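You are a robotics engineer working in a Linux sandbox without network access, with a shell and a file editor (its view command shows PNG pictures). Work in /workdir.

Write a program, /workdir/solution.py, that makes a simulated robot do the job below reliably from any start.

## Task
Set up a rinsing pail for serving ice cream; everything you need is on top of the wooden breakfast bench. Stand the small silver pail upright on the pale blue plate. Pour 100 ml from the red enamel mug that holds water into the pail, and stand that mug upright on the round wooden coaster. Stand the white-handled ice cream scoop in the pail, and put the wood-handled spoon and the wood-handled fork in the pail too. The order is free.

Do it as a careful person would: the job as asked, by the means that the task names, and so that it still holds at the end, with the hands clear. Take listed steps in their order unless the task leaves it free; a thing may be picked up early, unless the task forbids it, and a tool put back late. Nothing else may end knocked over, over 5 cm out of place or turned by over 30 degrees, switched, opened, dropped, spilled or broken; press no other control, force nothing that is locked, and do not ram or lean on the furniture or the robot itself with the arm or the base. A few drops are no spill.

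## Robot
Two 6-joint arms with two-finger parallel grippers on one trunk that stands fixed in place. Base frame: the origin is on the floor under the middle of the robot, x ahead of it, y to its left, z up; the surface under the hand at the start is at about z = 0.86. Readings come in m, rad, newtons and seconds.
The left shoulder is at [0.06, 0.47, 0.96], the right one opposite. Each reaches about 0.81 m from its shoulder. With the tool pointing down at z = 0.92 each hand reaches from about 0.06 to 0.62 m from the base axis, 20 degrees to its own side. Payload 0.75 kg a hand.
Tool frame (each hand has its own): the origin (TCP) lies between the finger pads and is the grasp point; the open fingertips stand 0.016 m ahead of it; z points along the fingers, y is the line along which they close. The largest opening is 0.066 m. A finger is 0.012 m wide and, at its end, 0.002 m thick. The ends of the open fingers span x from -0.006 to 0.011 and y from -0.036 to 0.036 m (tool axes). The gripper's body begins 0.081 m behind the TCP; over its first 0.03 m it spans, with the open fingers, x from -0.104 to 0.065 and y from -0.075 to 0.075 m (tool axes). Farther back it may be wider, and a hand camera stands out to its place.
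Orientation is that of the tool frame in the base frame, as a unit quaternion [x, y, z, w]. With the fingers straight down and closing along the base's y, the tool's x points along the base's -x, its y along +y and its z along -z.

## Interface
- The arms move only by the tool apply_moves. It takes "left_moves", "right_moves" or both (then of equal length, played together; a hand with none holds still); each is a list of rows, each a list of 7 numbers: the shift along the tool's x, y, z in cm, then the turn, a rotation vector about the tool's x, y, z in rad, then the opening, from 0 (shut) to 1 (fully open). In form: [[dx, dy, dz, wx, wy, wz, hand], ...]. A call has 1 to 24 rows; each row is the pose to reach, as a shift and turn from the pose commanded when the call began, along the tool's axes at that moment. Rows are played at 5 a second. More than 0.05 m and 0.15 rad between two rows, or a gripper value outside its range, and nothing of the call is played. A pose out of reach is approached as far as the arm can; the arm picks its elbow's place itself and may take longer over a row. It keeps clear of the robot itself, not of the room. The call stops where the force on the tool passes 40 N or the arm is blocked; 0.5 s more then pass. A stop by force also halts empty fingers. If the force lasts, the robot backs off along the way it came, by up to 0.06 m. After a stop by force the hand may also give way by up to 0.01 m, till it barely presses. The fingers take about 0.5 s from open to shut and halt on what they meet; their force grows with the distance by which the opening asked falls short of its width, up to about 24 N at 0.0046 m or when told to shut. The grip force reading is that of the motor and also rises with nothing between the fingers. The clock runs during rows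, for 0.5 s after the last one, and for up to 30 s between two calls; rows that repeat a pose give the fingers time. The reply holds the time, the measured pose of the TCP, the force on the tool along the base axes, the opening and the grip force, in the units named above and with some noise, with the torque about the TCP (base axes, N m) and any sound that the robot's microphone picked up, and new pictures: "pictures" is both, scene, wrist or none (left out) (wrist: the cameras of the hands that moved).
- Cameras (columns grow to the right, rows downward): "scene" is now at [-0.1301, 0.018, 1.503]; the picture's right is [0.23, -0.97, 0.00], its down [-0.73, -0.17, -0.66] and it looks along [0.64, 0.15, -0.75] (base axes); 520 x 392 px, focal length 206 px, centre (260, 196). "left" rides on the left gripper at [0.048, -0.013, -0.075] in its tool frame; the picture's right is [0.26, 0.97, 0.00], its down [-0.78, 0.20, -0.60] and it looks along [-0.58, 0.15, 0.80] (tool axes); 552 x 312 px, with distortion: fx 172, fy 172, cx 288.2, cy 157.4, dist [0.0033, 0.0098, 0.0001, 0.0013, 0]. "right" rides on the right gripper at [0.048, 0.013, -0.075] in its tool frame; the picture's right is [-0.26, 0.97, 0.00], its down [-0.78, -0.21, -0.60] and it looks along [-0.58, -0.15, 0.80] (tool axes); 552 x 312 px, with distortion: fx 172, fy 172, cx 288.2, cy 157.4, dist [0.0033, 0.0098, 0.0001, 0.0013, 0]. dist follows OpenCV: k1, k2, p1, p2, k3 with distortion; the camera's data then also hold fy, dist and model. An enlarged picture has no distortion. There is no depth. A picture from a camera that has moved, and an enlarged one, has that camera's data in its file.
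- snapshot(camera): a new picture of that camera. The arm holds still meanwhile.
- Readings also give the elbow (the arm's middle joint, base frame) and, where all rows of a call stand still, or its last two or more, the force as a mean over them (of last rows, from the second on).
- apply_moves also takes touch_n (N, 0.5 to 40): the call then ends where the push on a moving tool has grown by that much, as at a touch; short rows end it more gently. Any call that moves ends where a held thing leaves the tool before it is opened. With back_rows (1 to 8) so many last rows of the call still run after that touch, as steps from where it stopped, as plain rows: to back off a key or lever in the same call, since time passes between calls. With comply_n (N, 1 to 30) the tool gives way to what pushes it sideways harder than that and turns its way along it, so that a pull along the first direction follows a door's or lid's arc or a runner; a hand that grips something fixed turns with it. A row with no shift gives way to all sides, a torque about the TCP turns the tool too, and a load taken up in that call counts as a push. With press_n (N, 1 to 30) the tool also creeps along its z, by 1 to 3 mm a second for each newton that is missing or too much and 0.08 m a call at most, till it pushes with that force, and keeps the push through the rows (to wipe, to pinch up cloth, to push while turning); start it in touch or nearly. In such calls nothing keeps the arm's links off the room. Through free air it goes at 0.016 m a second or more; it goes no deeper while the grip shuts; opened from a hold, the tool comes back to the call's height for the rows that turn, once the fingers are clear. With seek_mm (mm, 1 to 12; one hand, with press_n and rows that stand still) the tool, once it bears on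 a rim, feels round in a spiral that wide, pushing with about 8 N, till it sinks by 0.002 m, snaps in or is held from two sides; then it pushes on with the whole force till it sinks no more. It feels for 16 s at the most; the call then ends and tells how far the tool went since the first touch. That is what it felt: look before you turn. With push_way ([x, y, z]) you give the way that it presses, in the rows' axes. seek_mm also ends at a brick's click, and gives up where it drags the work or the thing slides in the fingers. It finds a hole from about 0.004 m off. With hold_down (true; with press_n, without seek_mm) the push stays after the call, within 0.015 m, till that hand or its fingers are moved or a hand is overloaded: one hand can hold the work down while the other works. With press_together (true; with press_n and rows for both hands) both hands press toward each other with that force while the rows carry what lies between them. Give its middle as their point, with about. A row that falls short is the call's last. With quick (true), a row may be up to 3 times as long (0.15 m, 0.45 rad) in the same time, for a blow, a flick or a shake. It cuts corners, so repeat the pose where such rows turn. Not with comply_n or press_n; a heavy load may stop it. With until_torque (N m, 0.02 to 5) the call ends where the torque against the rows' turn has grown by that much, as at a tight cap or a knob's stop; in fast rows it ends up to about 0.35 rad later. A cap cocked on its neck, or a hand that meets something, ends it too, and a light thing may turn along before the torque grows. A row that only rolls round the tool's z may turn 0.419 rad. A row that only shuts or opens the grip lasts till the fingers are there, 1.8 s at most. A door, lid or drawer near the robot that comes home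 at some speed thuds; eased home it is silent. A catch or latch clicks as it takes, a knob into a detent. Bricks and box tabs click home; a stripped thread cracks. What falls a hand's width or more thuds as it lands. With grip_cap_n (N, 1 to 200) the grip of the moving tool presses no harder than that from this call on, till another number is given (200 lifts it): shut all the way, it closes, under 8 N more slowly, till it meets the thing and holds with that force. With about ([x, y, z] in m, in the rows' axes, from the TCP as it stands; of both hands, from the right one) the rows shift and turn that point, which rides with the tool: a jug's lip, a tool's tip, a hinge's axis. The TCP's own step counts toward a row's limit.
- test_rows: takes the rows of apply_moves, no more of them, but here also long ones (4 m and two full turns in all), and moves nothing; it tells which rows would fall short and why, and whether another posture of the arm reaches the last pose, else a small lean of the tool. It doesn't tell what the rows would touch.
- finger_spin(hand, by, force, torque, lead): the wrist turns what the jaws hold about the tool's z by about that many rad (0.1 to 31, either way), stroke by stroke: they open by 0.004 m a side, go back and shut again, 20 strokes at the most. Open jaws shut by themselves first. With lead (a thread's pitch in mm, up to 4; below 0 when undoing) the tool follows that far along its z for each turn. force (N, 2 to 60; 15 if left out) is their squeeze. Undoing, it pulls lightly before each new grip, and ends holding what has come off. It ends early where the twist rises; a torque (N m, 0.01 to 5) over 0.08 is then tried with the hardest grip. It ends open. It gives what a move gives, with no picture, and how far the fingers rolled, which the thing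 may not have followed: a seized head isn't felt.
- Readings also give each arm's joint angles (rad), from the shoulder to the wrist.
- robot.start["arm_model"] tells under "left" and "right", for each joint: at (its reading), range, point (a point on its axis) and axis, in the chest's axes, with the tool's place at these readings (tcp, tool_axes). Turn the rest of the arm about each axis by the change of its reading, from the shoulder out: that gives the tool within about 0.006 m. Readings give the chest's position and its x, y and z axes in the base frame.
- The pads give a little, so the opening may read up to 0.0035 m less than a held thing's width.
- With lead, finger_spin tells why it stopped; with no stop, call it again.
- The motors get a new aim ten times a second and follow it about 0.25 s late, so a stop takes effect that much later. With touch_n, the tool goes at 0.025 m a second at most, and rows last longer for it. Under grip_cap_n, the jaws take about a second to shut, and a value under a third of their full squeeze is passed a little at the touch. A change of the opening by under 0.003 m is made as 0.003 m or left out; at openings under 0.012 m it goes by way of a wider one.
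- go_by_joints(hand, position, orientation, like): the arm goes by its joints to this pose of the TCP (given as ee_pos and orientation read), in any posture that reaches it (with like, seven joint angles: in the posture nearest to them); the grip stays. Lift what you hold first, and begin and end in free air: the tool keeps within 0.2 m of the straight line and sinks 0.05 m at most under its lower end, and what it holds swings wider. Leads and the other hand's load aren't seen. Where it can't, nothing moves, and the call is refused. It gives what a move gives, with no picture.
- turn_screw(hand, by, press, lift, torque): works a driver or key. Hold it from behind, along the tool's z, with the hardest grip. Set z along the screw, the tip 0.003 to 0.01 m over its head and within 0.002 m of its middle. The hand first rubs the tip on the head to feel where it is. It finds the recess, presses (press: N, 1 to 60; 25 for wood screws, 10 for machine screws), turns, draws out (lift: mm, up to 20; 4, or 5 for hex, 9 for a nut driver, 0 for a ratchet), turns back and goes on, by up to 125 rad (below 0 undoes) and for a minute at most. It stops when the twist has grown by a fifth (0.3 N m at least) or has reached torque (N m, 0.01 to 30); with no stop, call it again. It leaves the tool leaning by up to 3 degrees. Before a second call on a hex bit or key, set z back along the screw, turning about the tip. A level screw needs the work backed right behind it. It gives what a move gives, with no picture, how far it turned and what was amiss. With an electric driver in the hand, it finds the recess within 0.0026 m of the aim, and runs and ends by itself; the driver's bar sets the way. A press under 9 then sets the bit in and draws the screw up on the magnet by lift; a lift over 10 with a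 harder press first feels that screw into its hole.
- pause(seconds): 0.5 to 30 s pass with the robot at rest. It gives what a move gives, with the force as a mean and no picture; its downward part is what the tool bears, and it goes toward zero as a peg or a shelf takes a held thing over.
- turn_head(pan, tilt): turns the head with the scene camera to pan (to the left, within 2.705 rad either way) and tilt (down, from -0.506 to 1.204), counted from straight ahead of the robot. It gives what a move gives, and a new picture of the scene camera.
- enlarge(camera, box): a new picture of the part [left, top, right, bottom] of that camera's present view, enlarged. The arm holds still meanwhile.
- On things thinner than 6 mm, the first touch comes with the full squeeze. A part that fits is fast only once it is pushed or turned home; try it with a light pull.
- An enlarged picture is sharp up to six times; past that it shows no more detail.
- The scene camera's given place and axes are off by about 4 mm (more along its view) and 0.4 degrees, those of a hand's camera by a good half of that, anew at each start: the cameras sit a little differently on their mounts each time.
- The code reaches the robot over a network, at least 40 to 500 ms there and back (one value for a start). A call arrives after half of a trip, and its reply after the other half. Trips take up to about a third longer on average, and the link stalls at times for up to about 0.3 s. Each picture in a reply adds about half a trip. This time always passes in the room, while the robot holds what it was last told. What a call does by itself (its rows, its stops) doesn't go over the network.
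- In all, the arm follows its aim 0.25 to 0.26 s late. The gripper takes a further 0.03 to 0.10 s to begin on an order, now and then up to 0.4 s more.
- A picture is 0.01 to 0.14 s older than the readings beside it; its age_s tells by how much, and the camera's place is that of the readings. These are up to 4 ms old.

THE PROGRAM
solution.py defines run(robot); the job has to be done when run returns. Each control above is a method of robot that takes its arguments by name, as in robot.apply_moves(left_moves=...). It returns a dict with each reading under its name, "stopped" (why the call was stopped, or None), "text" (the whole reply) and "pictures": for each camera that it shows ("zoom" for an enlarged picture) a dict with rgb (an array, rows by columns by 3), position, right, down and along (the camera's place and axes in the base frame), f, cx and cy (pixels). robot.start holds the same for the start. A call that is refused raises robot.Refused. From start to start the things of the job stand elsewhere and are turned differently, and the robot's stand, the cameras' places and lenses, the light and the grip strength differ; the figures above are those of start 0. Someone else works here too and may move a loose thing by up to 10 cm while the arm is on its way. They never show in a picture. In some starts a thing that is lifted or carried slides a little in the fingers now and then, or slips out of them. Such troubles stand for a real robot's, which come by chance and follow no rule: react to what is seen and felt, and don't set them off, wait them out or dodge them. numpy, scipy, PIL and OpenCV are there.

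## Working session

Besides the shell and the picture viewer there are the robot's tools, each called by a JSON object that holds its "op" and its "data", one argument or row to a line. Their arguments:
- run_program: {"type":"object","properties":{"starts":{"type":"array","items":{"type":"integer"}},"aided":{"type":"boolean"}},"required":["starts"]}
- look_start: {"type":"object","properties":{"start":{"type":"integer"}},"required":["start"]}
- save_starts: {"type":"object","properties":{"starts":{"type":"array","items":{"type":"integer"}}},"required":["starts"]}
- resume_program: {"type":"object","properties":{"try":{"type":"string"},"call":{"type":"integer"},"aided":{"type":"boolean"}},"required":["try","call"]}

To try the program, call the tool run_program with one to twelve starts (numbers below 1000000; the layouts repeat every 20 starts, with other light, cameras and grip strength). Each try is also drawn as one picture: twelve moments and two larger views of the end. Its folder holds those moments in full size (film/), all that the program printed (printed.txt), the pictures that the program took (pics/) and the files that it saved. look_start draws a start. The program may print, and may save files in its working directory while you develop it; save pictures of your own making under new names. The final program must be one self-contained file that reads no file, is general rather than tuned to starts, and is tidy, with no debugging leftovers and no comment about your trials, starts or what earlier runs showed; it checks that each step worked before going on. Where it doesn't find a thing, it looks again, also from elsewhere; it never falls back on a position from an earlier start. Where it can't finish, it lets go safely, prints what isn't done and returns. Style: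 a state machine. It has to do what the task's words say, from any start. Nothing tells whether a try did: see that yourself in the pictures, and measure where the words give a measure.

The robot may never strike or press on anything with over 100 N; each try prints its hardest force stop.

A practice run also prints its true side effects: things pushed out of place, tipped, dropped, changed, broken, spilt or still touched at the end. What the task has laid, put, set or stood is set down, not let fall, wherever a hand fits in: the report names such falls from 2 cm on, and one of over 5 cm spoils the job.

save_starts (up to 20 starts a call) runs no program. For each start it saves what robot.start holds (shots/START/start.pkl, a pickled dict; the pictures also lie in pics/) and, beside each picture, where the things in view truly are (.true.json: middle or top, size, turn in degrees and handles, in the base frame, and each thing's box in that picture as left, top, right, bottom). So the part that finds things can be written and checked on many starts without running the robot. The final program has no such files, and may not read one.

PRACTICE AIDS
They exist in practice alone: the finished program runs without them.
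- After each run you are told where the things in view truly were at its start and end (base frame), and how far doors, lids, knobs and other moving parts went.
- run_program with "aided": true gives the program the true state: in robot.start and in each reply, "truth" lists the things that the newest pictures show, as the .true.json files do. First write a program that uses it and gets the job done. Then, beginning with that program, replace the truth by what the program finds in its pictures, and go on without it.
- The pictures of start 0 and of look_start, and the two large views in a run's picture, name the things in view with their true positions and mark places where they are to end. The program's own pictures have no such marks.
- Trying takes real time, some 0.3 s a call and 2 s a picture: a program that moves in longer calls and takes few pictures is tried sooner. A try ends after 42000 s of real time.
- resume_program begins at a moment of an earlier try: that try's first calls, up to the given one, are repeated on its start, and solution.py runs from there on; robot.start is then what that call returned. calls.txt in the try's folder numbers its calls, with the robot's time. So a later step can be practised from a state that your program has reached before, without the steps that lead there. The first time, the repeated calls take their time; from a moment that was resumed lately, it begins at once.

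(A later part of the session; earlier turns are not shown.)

View /tmp/a.png

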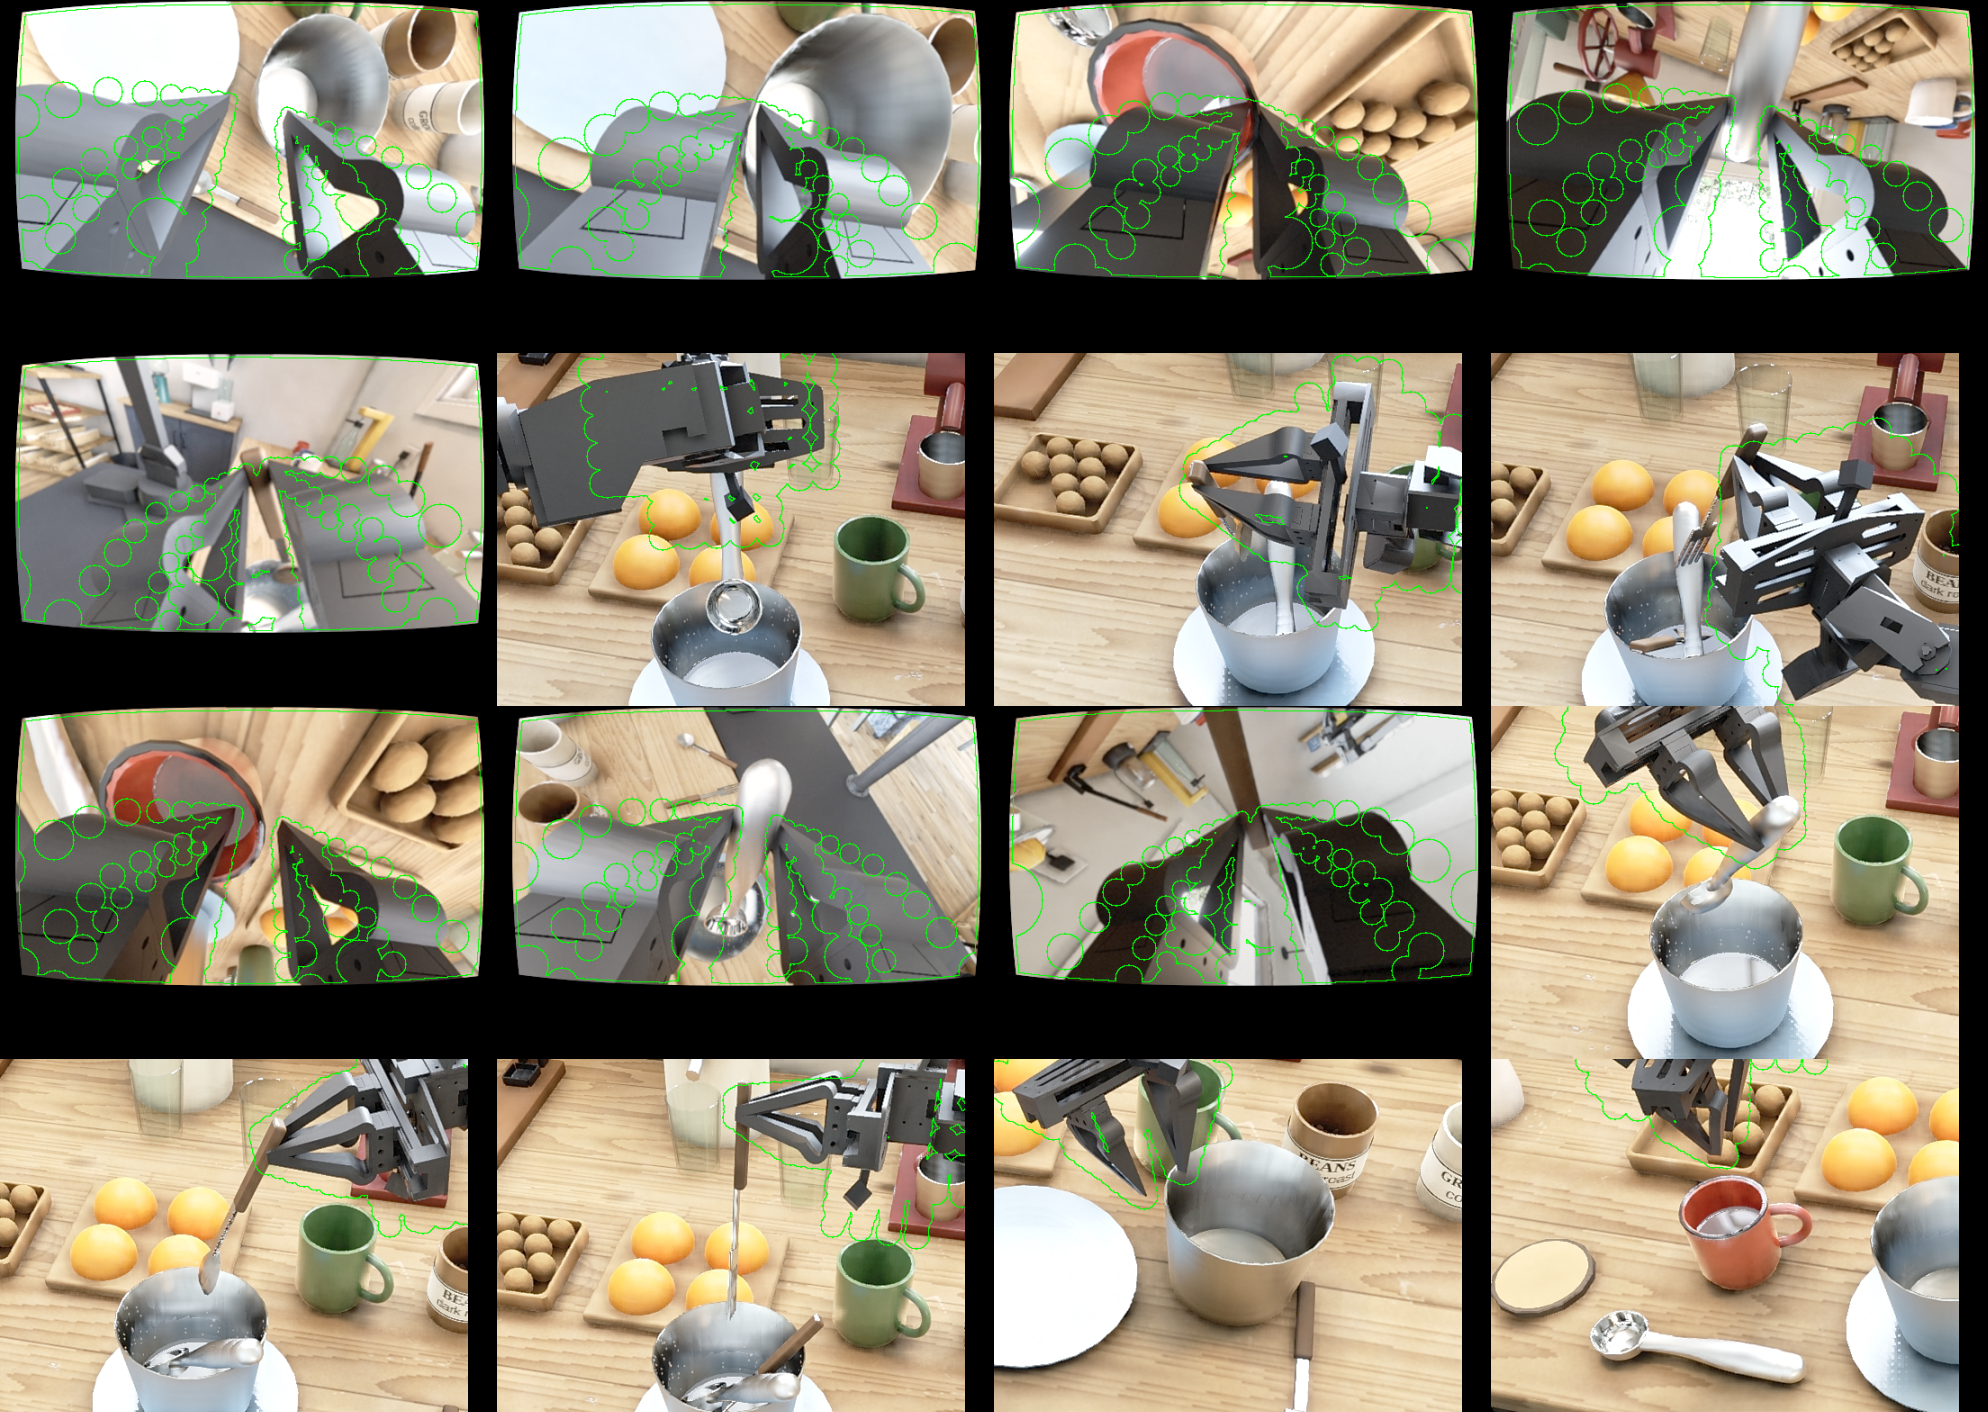

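```bash
cd /workdir && wc -l src/*.py && cat src/a_head.py src/b_view.py src/c_arm.py src/d_eyes.py
```

```text
  154 src/a_head.py
  106 src/b_view.py
  131 src/c_arm.py
  157 src/d_eyes.py
   76 src/e_find.py
  249 src/f_things.py
  156 src/g_plan.py
  217 src/h_job.py
 1246 total
"""Sets up a rinsing pail: pail on the plate, 100 ml into it, mug on the coaster, utensils into the pail."""

import collections
import copy
import functools
import itertools
import math

import cv2
import numpy as np
from scipy.optimize import least_squares
from scipy.spatial import cKDTree
from scipy.spatial.transform import Rotation

BENCH_Z = 0.86
WANTED_ML = 100.0
FINGERTIP = 0.016
UP = np.array([0.0, 0.0, 1.0])
LEVEL = np.array([1.0, 1.0, 0.0])


# ---------------------------------------------------------------- geometry

def unit(v):
    return v / np.linalg.norm(v, axis=-1, keepdims=True)


def rot(vector):
    return Rotation.from_rotvec(vector).as_matrix()


def rotvec(matrix):
    return Rotation.from_matrix(matrix).as_rotvec()


def rot_x(angle):
    return rot(np.multiply.outer(angle, [1.0, 0.0, 0.0]))


def rot_y(angle):
    return rot(np.multiply.outer(angle, [0.0, 1.0, 0.0]))


def rot_z(angle):
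    return rot(np.multiply.outer(angle, UP))


def heading(angle):
    return np.stack([np.cos(angle), np.sin(angle), np.zeros_like(angle)], -1)


def bearing(v):
    return np.arctan2(v[..., 1], v[..., 0])


def apart(a, b):
    """The level distance between two points."""
    return np.linalg.norm((a - b) * LEVEL, axis=-1)


def all_round(count):
    return np.linspace(0, 2 * math.pi, count, endpoint=False)


def ring(radius, count=48, z=0.0):
    return radius * heading(all_round(count)) + z * UP


def combinations(*choices):
    return np.array(list(itertools.product(*choices)))


def first(pair):
    return pair[0]


class Pose:
    """A rigid transform, or a batch of them: position p and rotation matrix R."""

    def __init__(self, p=(0.0, 0.0, 0.0), R=np.eye(3)):
        p, R = np.asarray(p, float), np.asarray(R, float)
        self.p, self.R = p + 0 * R[..., 0], R + 0 * p[..., None]

    def __matmul__(self, other):
        return Pose(self.p + (self.R @ other.p[..., None])[..., 0], self.R @ other.R)

    def __getitem__(self, index):
        return Pose(self.p[index], self.R[index])

    def inverse(self):
        return Pose(R=self.R.swapaxes(-1, -2)) @ Pose(-self.p)

    def map(self, points):
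        return np.asarray(points) @ self.R.swapaxes(-1, -2) + (self.p[:, None] if self.p.ndim > 1 else self.p)

    def shifted(self, by):
        return Pose(self.p + by, self.R)

    def backed(self, distance):
        return self @ Pose(-distance * UP)

    def turned(self, R, about):
        return Pose(about, R) @ self.shifted(-about)

    def toward(self, other, share):
        turn = rotvec(self.R.T @ other.R)
        return Pose(self.p + np.multiply.outer(share, other.p - self.p), self.R @ rot(np.multiply.outer(share, turn)))

    def gap(self, other):
        """The distance and the angle to another pose."""
        turn = rotvec(self.R.swapaxes(-1, -2) @ other.R)
        return np.linalg.norm([other.p - self.p, turn], axis=-1).T


class Chain:
    """Closed-form kinematics of one six-joint arm, for one posture or a batch."""

    UPPER, FORE, HAND, CRANK = 0.3058, 0.300, 0.200, 0.196
    LOW = np.array([-3.054, -1.815, 0.035, -3.054, -1.833, -3.054])
    HIGH = np.array([3.054, 1.222, 3.107, 3.054, 2.199, 3.054])

    def __init__(self, side, mount_error=np.zeros(6)):
        s = -1.0 if side == "left" else 1.0
        self.shoulder = np.array([0.06, -0.47 * s, 0.96]) + mount_error[:3]
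        self.mount = rot(mount_error[3:])
        self.mirror = np.array([s, 1, 1, s, 1, s])

    def forward(self, joints):
        q = (joints * self.mirror).T
        waist = self.mount @ rot_z(q[0])
        upper, fore = waist @ rot_y(q[1] + self.CRANK), waist @ rot_y(q[1] + q[2])
        R = fore @ rot_z(q[3]) @ rot_y(q[4]) @ rot_z(q[5])
        return Pose(self.shoulder + (self.UPPER * upper + self.FORE * fore + self.HAND * R)[..., 2], R)

    def inverse(self, pose):
        """The joints for a pose; a pose that is too far gives the stretched arm."""
        w = (pose.backed(self.HAND).p - self.shoulder) @ self.mount
        cosine = ((w ** 2).sum(-1) - self.UPPER ** 2 - self.FORE ** 2) / (2 * self.UPPER * self.FORE)
        bend = np.arccos(np.clip(cosine, -1, 1))
        upper = np.arccos(unit(w)[..., 2]) - np.arctan2(self.FORE * np.sin(bend), self.UPPER + self.FORE * np.cos(bend))
        M = (self.mount @ rot_z(bearing(w)) @ rot_y(upper + bend)).swapaxes(-1, -2) @ pose.R
        q = [bearing(w), upper - self.CRANK, bend + self.CRANK, bearing(M[..., 2]),
             np.arccos(np.clip(M[..., 2, 2], -1, 1)), np.arctan2(M[..., 2, 1], -M[..., 2, 0])]
        return np.array(q).T * self.mirror

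    def room(self, joints):
        """How far, in rad, a posture is from joint ends, stretched arm, straight wrist and hand on forearm."""
        q = joints.T
        return np.min([np.minimum(joints - self.LOW, self.HIGH - joints).min(-1) - 0.03, q[2] - self.CRANK - 0.15,
                       q[4] - 0.15, np.maximum(1.65 - q[4], 2.4 - np.abs(q[5]))], 0)


class Setback(Exception):
    """A step did not go as planned."""


class View:
    """One picture with its camera model, and for each pixel how far nothing known blocks the sight."""

    FAR = 9.0

    def __init__(self, picture):
        self.rgb = np.ascontiguousarray(picture["rgb"], np.uint8)
        u, _, vt = np.linalg.svd(np.array([picture["right"], picture["down"], picture["along"]], float).T)
        self.pose = self.given = Pose(picture["position"], u @ vt)
        self.f = float(picture["f"])
        self.centre = np.array([picture["cx"], picture["cy"]], float) - 0.5
        self.size = np.array(self.rgb.shape[1::-1])
        self.sight = np.full(self.rgb.shape[:2], self.FAR, np.float32)
        if picture.get("dist") is not None:
            K = np.array([[self.f, 0, self.centre[0]], [0, self.f, self.centre[1]], [0, 0, 1]])
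            self.rgb, sight = (cv2.undistort(image, K, np.array(picture["dist"])) for image in (self.rgb, self.sight))
            self.sight = cv2.erode(sight, disc(3))

    def colours(self):
        return Colours(self.rgb)

    def project(self, points):
        c = (np.asarray(points) - self.pose.p) @ self.pose.R
        return self.centre + self.f * c[..., :2] / np.maximum(c[..., 2:], 1e-4)

    def rays(self, pixels):
        xy = (np.asarray(pixels, float) - self.centre) / self.f
        return np.concatenate([xy, np.ones(xy.shape[:-1] + (1,))], -1) @ self.pose.R.T

    def at_height(self, pixels, z):
        d = self.rays(pixels)
        return self.pose.p + d * (z - self.pose.p[2]) / d[..., 2:]

    def sample(self, image, pixels, mode=cv2.INTER_LINEAR):
        uv = np.clip(pixels, -1e4, 1e4).astype(np.float32).reshape(len(pixels), -1, 2)
        values = cv2.remap(image, uv, None, mode, borderMode=cv2.BORDER_REPLICATE)
        return values.reshape(pixels.shape[:-1] + image.shape[2:])

    def at(self, image, points):
        """The values of an image of this view at points in space."""
        return self.sample(image, self.project(points))

    def sees(self, points):
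        pixels = self.project(points)
        free = self.sample(self.sight, pixels, cv2.INTER_NEAREST) > (points - self.pose.p) @ self.pose.R[:, 2]
        return free & np.all((pixels >= 1) & (pixels <= self.size - 2), -1)

    def behind(self, cloud, radius):
        """The same view, with the sight blocked by balls of that radius."""
        view = copy.copy(self)
        view.colours, blocked = self.colours, np.full_like(self.sight, self.FAR)
        depths, pixels = (cloud - self.pose.p) @ self.pose.R[:, 2], np.rint(self.project(cloud)).astype(int)
        for i in np.argsort(-depths)[:np.sum(depths > 0.015)]:
            cv2.circle(blocked, pixels[i].tolist(), round(self.f * radius / depths[i]), depths[i], -1)
        view.sight = np.minimum(self.sight, blocked)
        return view


def stitch(views):
    """Joins enlarged pictures taken from one camera pose; the middle of each counts most."""
    whole = copy.copy(views[0])
    corners = np.concatenate([whole.f / view.f * ([(0, 0), view.size] - view.centre) for view in views])
    whole.centre, whole.size = -corners.min(0), np.ptp(corners, axis=0).astype(int)
    offsets = np.stack(np.meshgrid(*map(np.arange, whole.size)), -1) - whole.centre
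    total, weights = 0.0, 1e-6
    for view in views:
        pixels = view.centre + offsets * view.f / whole.f
        weight = np.maximum(np.minimum(pixels, view.size - 1 - pixels).min(-1, keepdims=True), 0)
        total, weights = total + weight * view.sample(view.rgb, pixels), weights + weight
    whole.rgb = np.rint(total / weights).astype(np.uint8)
    whole.sight = np.float32(whole.FAR) * (weights[..., 0] > 2)
    return whole


class Grid:
    """A level raster over the bench; rows run along x and columns along y."""

    def __init__(self, x0, x1, y0, y1, step):
        self.origin, self.step = np.array([x0, y0]), step
        self.shape = (int(round((x1 - x0) / step)), int(round((y1 - y0) / step)))

    def place(self, row, column, z):
        row, column = np.broadcast_arrays(row, column)
        return np.stack([self.origin[0] + row * self.step, self.origin[1] + column * self.step,
                         np.full(row.shape, z)], -1)

    def cell(self, point):
        return (np.asarray(point)[..., :2] - self.origin) / self.step

    def points(self, z):
        return self.place(np.arange(self.shape[0])[:, None], np.arange(self.shape[1])[None], z)

    def plan(self, view, z):
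        """The picture as seen from straight above at height z, and where it is valid."""
        return view.at(view.rgb, self.points(z)), view.sees(self.points(z))


def blur(image, sigma):
    return cv2.GaussianBlur(image.astype(np.float32), (0, 0), sigma)


def disc(radius):
    return cv2.getStructuringElement(cv2.MORPH_ELLIPSE, (2 * radius + 1,) * 2)


# ---------------------------------------------------------------- moving

class Arm:
    """Moves one arm in true coordinates, making up for its joints' offsets and friction."""

    PARK = np.array([-1.35, -0.17, 1.28, 0.0, 2.03, 0.0])
    MAX_GAP = 0.066

    def __init__(self, robot, side):
        self.robot, self.side = robot, side
        self.chain = self.nominal = Chain(side)
        self.offsets, self.lead, self.trim = np.zeros((3, 6))
        self.loaded = False
        self.read(robot.start)
        self.command = self.nominal.forward(self.reading)
        self.opening = min(1.0, self.gap / self.MAX_GAP)

    @property
    def joints(self):
        return self.reading + self.offsets

    @property
    def pose(self):
        return self.chain.forward(self.joints)

    def read(self, reply):
        self.reading = np.delete(np.array(reply[self.side + "_joint angles"], float), 2)
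        self.gap = reply[self.side + "_finger_gap"]

    def wait(self, seconds):
        self.read(self.robot.pause(seconds=seconds))

    def solve(self, pose):
        joints = self.chain.inverse(pose)
        if self.chain.room(joints).min() < -0.02:
            raise Setback("a pose is out of the %s arm's reach" % self.side)
        return joints

    def jump(self, joints):
        """Lets the robot go to a posture by itself, which also fixes the commanded pose anew."""
        target = self.nominal.forward(joints - self.offsets)
        reply = self.robot.go_by_joints(
            hand=self.side, position=target.p.tolist(), like=np.insert(joints, 2, 0.0).tolist(),
            orientation=Rotation.from_matrix(target.R).as_quat().tolist())
        self.read(reply)
        self.lead, self.trim = np.zeros((2, 6))
        self.command = self.nominal.forward(self.reading) if reply["stopped"] else target
        if reply["stopped"]:
            raise Setback(reply["stopped"])

    def play(self, poses, **options):
        """Plays one call of commanded poses. True if it ended at an expected touch."""
        steps = [self.command.inverse() @ pose for pose in poses]
        rows = [np.r_[100 * step.p, rotvec(step.R), self.opening].tolist() for step in steps]
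        reply = self.robot.apply_moves(**{self.side + "_moves": rows}, **options)
        self.read(reply)
        if not reply["stopped"] and "as far as the arm can" not in reply["text"]:
            self.command = poses[-1]
            return False
        measured = self.nominal.forward(self.reading)
        if "on the row's line" in reply["text"]:
            way = [a.toward(b, t) for a, b in zip([self.command] + poses, poses) for t in np.linspace(0, 1, 9)]
            self.command = min(way, key=lambda pose: pose.gap(measured) @ (1.0, 0.1))
        else:
            self.command = measured
        if "as much as was asked" in reply["text"]:
            return True
        raise Setback(reply["stopped"] or "the %s arm fell short" % self.side)

    def lead_limits(self, joints):
        """How far past its aim each joint has to be sent when it turns down, and when it turns up."""
        reach = Chain.UPPER * math.sin(joints[1] + Chain.CRANK) + Chain.FORE * math.sin(joints[1] + joints[2])
        sag = self.loaded * np.array([0, 0.01, 0.004, 0, 0, 0])
        return ([-0.004, -0.005 - 0.08 * reach, -0.017, -0.005, -0.004, -0.004] - sag,
                [0.003, -0.002, 0.0, 0.004, 0.007, 0.004] - sag / 2)

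    def follow(self, curve, speed=0.15, turn=0.5, **options):
        """Follows curve(t), true joints for t from 0 to 1, easing in and out. True at a touch."""
        times = np.linspace(0, 1, 61)
        poses = self.chain.forward(curve(times))
        rows = np.r_[0, np.cumsum(5 * (poses[:-1].gap(poses[1:]) / (speed, turn)).max(1) + 1e-6)]
        calls = math.ceil(rows[-1] / 21)
        count = math.ceil(rows[-1] / calls) + 2
        pace = np.minimum(np.minimum(np.arange(1, count + 1), np.arange(count, 0, -1)), 3)
        for call in range(calls):
            path = curve(np.interp((call + np.r_[0, np.cumsum(pace)] / pace.sum()) / calls * rows[-1], rows, times))
            commands = []
            for joints, step in zip(path[1:], np.diff(path, axis=0)):
                self.lead = np.clip(self.lead + np.clip(12 * step, -0.02, 0.02), *self.lead_limits(joints))
                self.trim = self.trim * math.exp(-np.abs(step).max() / 0.2)
                commands.append(self.nominal.forward(joints - self.offsets + self.lead + self.trim))
            if self.play(commands, **options):
                return True
        return False

    def line(self, target, hold=Pose(), **options):
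        """Goes to a pose so that the tool, or what it holds, moves straight."""
        start = self.pose @ hold
        return self.follow(lambda t: self.solve(start.toward(target @ hold, t) @ hold.inverse()), **options)

    def swing(self, joints, arch=0.0, **options):
        return self.follow(functools.partial(arched, self.joints, joints, arch), **options)

    def settle(self, target, within=0.003):
        """Works off what the soft joints have left of the way to a pose in free air."""
        for attempt in range(3):
            if np.all(self.pose.gap(target) < (within, 8 * within)):
                return
            self.trim = np.clip(self.trim + 0.4 * attempt * (self.solve(target) - self.joints), -0.03, 0.03)
            self.line(target)

    def land(self, target, beyond):
        """Sinks in small steps to a pose and past it, till something bears the tool. True if so."""
        for height in np.arange(self.pose.p[2] - target.p[2] - 0.003, -beyond, -0.003):
            self.line(target.shifted(height * UP), speed=0.03)
            above = self.pose.p[2] - target.p[2]
            if above - height > 0.005:
                self.play([self.command.shifted((above - height - 0.002) * UP)])
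                return True
        return False

    def grip(self, gap, rows=2, **options):
        self.opening = min(1.0, gap / self.MAX_GAP)
        self.play([self.command] * rows, **options)


def arched(start, end, arch, t):
    """Postures between two others, with the shoulder raised by up to arch rad on the way."""
    return start + np.outer(t, end - start) - np.outer(np.sin(math.pi * t), [0, arch, 0, 0, 0, 0])


def wood_grain(rgb, valid):
    """The bench's grain with even contrast, and where there is wood to show it."""
    red, green, blue = np.moveaxis(blur(rgb, 1.0), -1, 0)
    wood = valid & (red > 70) & (red > 1.15 * blue) & (green > blue) & (green > 0.5 * red)
    wood = cv2.erode(wood.astype(np.uint8), disc(3)).astype(np.float32)
    shade = np.log(rgb[..., 1:].mean(-1) + 10) * wood
    fine, coarse = (blur(shade, s) / (blur(wood, s) + 1e-4) for s in (1.0, 3.5))
    detail = (fine - coarse) * wood
    return (detail / np.sqrt(blur(detail ** 2, 6) + 0.004 ** 2)).astype(np.float32), wood


def match_patches(reference, grain, wood, reach, half=18):
    """Cells of one grain picture and the cells of the reference that look the same."""
    pairs, edge = [], half + reach
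    for r in range(edge, grain.shape[0] - edge, 14):
        for c in range(edge, grain.shape[1] - edge, 14):
            patch = np.s_[r - half:r + half + 1, c - half:c + half + 1]
            if wood[patch].mean() < 0.75:
                continue
            s = cv2.matchTemplate(reference[r - edge:r + edge + 1, c - edge:c + edge + 1], grain[patch], cv2.TM_CCORR)
            i, j = np.unravel_index(s.argmax(), s.shape)
            if s[i, j] > 0.3 * grain[patch].size and 0 < i < 2 * reach and 0 < j < 2 * reach:
                pairs.append((r, c, r + i - reach + vertex(*s[i - 1:i + 2, j]),
                              c + j - reach + vertex(*s[i, j - 1:j + 2])))
    return np.array(pairs).reshape(-1, 4).T


def vertex(before, peak, after):
    """Where the parabola through three evenly spaced values has its top."""
    return 0.5 * (after - before) / np.maximum(2 * peak - before - after, 1e-9)


def on_bench(camera, rays):
    d = rays @ camera.R.T
    return (camera.p + d * (BENCH_Z - camera.p[2]) / d[:, 2:])[:, :2]


def nudge(pose, error):
    return pose @ Pose(error[..., :3], rot(error[..., 3:]))


class Eyes:
    """Takes pictures, and calibrates cameras and joints by the wood grain that all cameras see."""

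    HEAD = (0.2, 0.9)
    POSTURES = np.array([[-0.15, -0.05, 1.55, -0.45, 1.95, -1.25], [0.95, -0.8, 2.35, -0.9, 1.35, -1.0],
                         [1.0, 0.35, 1.15, -0.75, 1.95, -1.95], [0.7, 0.1, 1.6, 0.95, 0.9, 1.3],
                         [-0.15, -0.05, 1.5, 0.15, 2.0, 0.85]])
    SCENE_SPREAD = [0.004, 0.004, 0.01, 0.005, 0.005, 0.005]
    JOINT_SPREAD = [0.012, 0.005, 0.008, 0.035, 0.022, 0.045]
    HAND_SPREAD = [0.002, 0.002, 0.003, 0.003, 0.003, 0.003]
    MOUNT_SPREAD = [0.002, 0.002, 0.001, 0.005, 0.005, 0.001]
    SPREAD = np.array(SCENE_SPREAD + 2 * (JOINT_SPREAD + HAND_SPREAD + MOUNT_SPREAD))
    PART = {"left": slice(6, 24), "right": slice(24, 42)}

    def __init__(self, robot, arms):
        self.robot, self.arms = robot, arms
        self.errors = np.zeros(len(self.SPREAD))
        self.ties, self.bench, self.frame = [], None, None
        self.random = np.random.default_rng(0)

    def scene_view(self, picture):
        view = View(picture)
        view.pose = nudge(view.given, self.errors[:6])
        return view

    def hand_camera(self, arm, reading, given, errors):
        offsets, camera, mount = errors[self.PART[arm.side]].reshape(3, 6)
        tool = Chain(arm.side, mount).forward(reading + offsets)
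        return nudge(tool @ arm.nominal.forward(reading).inverse() @ given, camera)

    def enlarged(self, camera, frame, point, focal):
        half = frame.size / 2 * frame.f / focal
        middle = np.clip(frame.project(point), half, frame.size - half)
        return self.robot.enlarge(camera=camera, box=np.r_[middle - half, middle + half].tolist())["pictures"]["zoom"]

    def hand_view(self, arm, point=None, focal=None):
        """A picture of a hand's camera; enlarged to that focal length round a point if one is given."""
        arm.wait(0.5)
        view = View(self.robot.snapshot(camera=arm.side)["pictures"][arm.side])
        view.pose = self.hand_camera(arm, arm.reading, view.given, self.errors)
        if focal:
            view = View(self.enlarged(arm.side, view, point, focal))
            view.pose = self.hand_camera(arm, arm.reading, view.given, self.errors)
        return view

    def turn_head(self, pan, tilt):
        self.frame = self.scene_view(self.robot.turn_head(pan=pan, tilt=tilt)["pictures"]["scene"])

    def close_up(self, point, focal):
        """A picture of the scene camera, enlarged to that focal length round a point."""
        return self.scene_view(self.enlarged("scene", self.frame, point, focal))

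    def survey(self):
        """One wide, sharp picture of the bench as far as the arms reach."""
        return stitch([self.close_up([0.385, y, BENCH_Z], 760) for y in (0.6, 0.22, -0.1, -0.4)])

    def tie_points(self, view, tcp):
        """Rays of a hand picture and the places on the surveyed bench that they show."""
        ahead = view.at_height(view.project(tcp), BENCH_Z) - tcp
        x, y = tcp[:2] + 0.7 * np.clip(ahead[:2], -0.1, 0.1)
        grid = Grid(x - 0.17, x + 0.17, y - 0.2, y + 0.2, 0.001)
        reference = wood_grain(*grid.plan(self.bench, BENCH_Z))[0]
        first, error, spread = view.pose, np.zeros(6), np.repeat([0.012, 0.06], 3)

        def moved(e):
            return first.turned(rot(e[3:]), tcp).shifted(e[:3])

        def miss(e):
            return (on_bench(moved(e), rays) - places[:, :2]) / (0.0006, 0.0012)

        for reach in (36, 8, 3):
            r, c, true_r, true_c = match_patches(reference, *wood_grain(*grid.plan(view, BENCH_Z)), reach)
            if len(r) < 25:
                return None
            rays = (grid.place(r, c, BENCH_Z) - view.pose.p) @ view.pose.R
            places = grid.place(true_r, true_c, BENCH_Z)
            if not error.any():
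                now = miss(error)
                slope = np.stack([(miss(1e-5 * e) - now) / 1e-5 for e in np.eye(6)], -1)
                guesses = []
                for trio in self.random.integers(len(r), size=(400, 3)):
                    J = slope[trio].reshape(-1, 6)
                    guesses.append(-np.linalg.solve(J.T @ J + np.diag(4 / spread ** 2), J.T @ now[trio].ravel()))
                error = max(guesses, key=lambda e: np.exp(-(miss(e) ** 2).sum(1) / 18).sum())
            error = least_squares(lambda e: np.r_[miss(e).ravel(), e / spread], error, loss="cauchy",
                                  f_scale=1.5, x_scale=spread).x
            view.pose = moved(error)
        good = np.flatnonzero(np.linalg.norm(miss(error), axis=1) < 2)
        if len(good) < max(35, 0.85 * len(rays)):
            return None
        good = self.random.permutation(good)[:40]
        return rays[good], places[good]

    def calibrate(self, arm):
        """Adds what a hand's camera sees now to the calibration. False if it saw too little wood."""
        view = self.hand_view(arm)
        points = self.tie_points(view, arm.pose.p)
        if points is None:
            return False
        scene = self.bench
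        self.ties.append((arm, arm.reading, view.given, points[0], scene.given, (points[1] - scene.pose.p) @ scene.pose.R))

        def misses(errors):
            parts = [on_bench(self.hand_camera(a, reading, hand, errors), hand_rays)
                     - on_bench(nudge(head, errors[:6]), head_rays)
                     for a, reading, hand, hand_rays, head, head_rays in self.ties]
            return np.r_[np.concatenate(parts).ravel() / 0.0012, errors / self.SPREAD]

        self.errors = least_squares(misses, self.errors, x_scale=self.SPREAD, loss="soft_l1", f_scale=3, max_nfev=12).x
        for each in self.arms:
            each.offsets, _, mount = self.errors[self.PART[each.side]].reshape(3, 6)
            each.chain = Chain(each.side, mount)
        scene.pose = nudge(scene.given, self.errors[:6])
        return True
```

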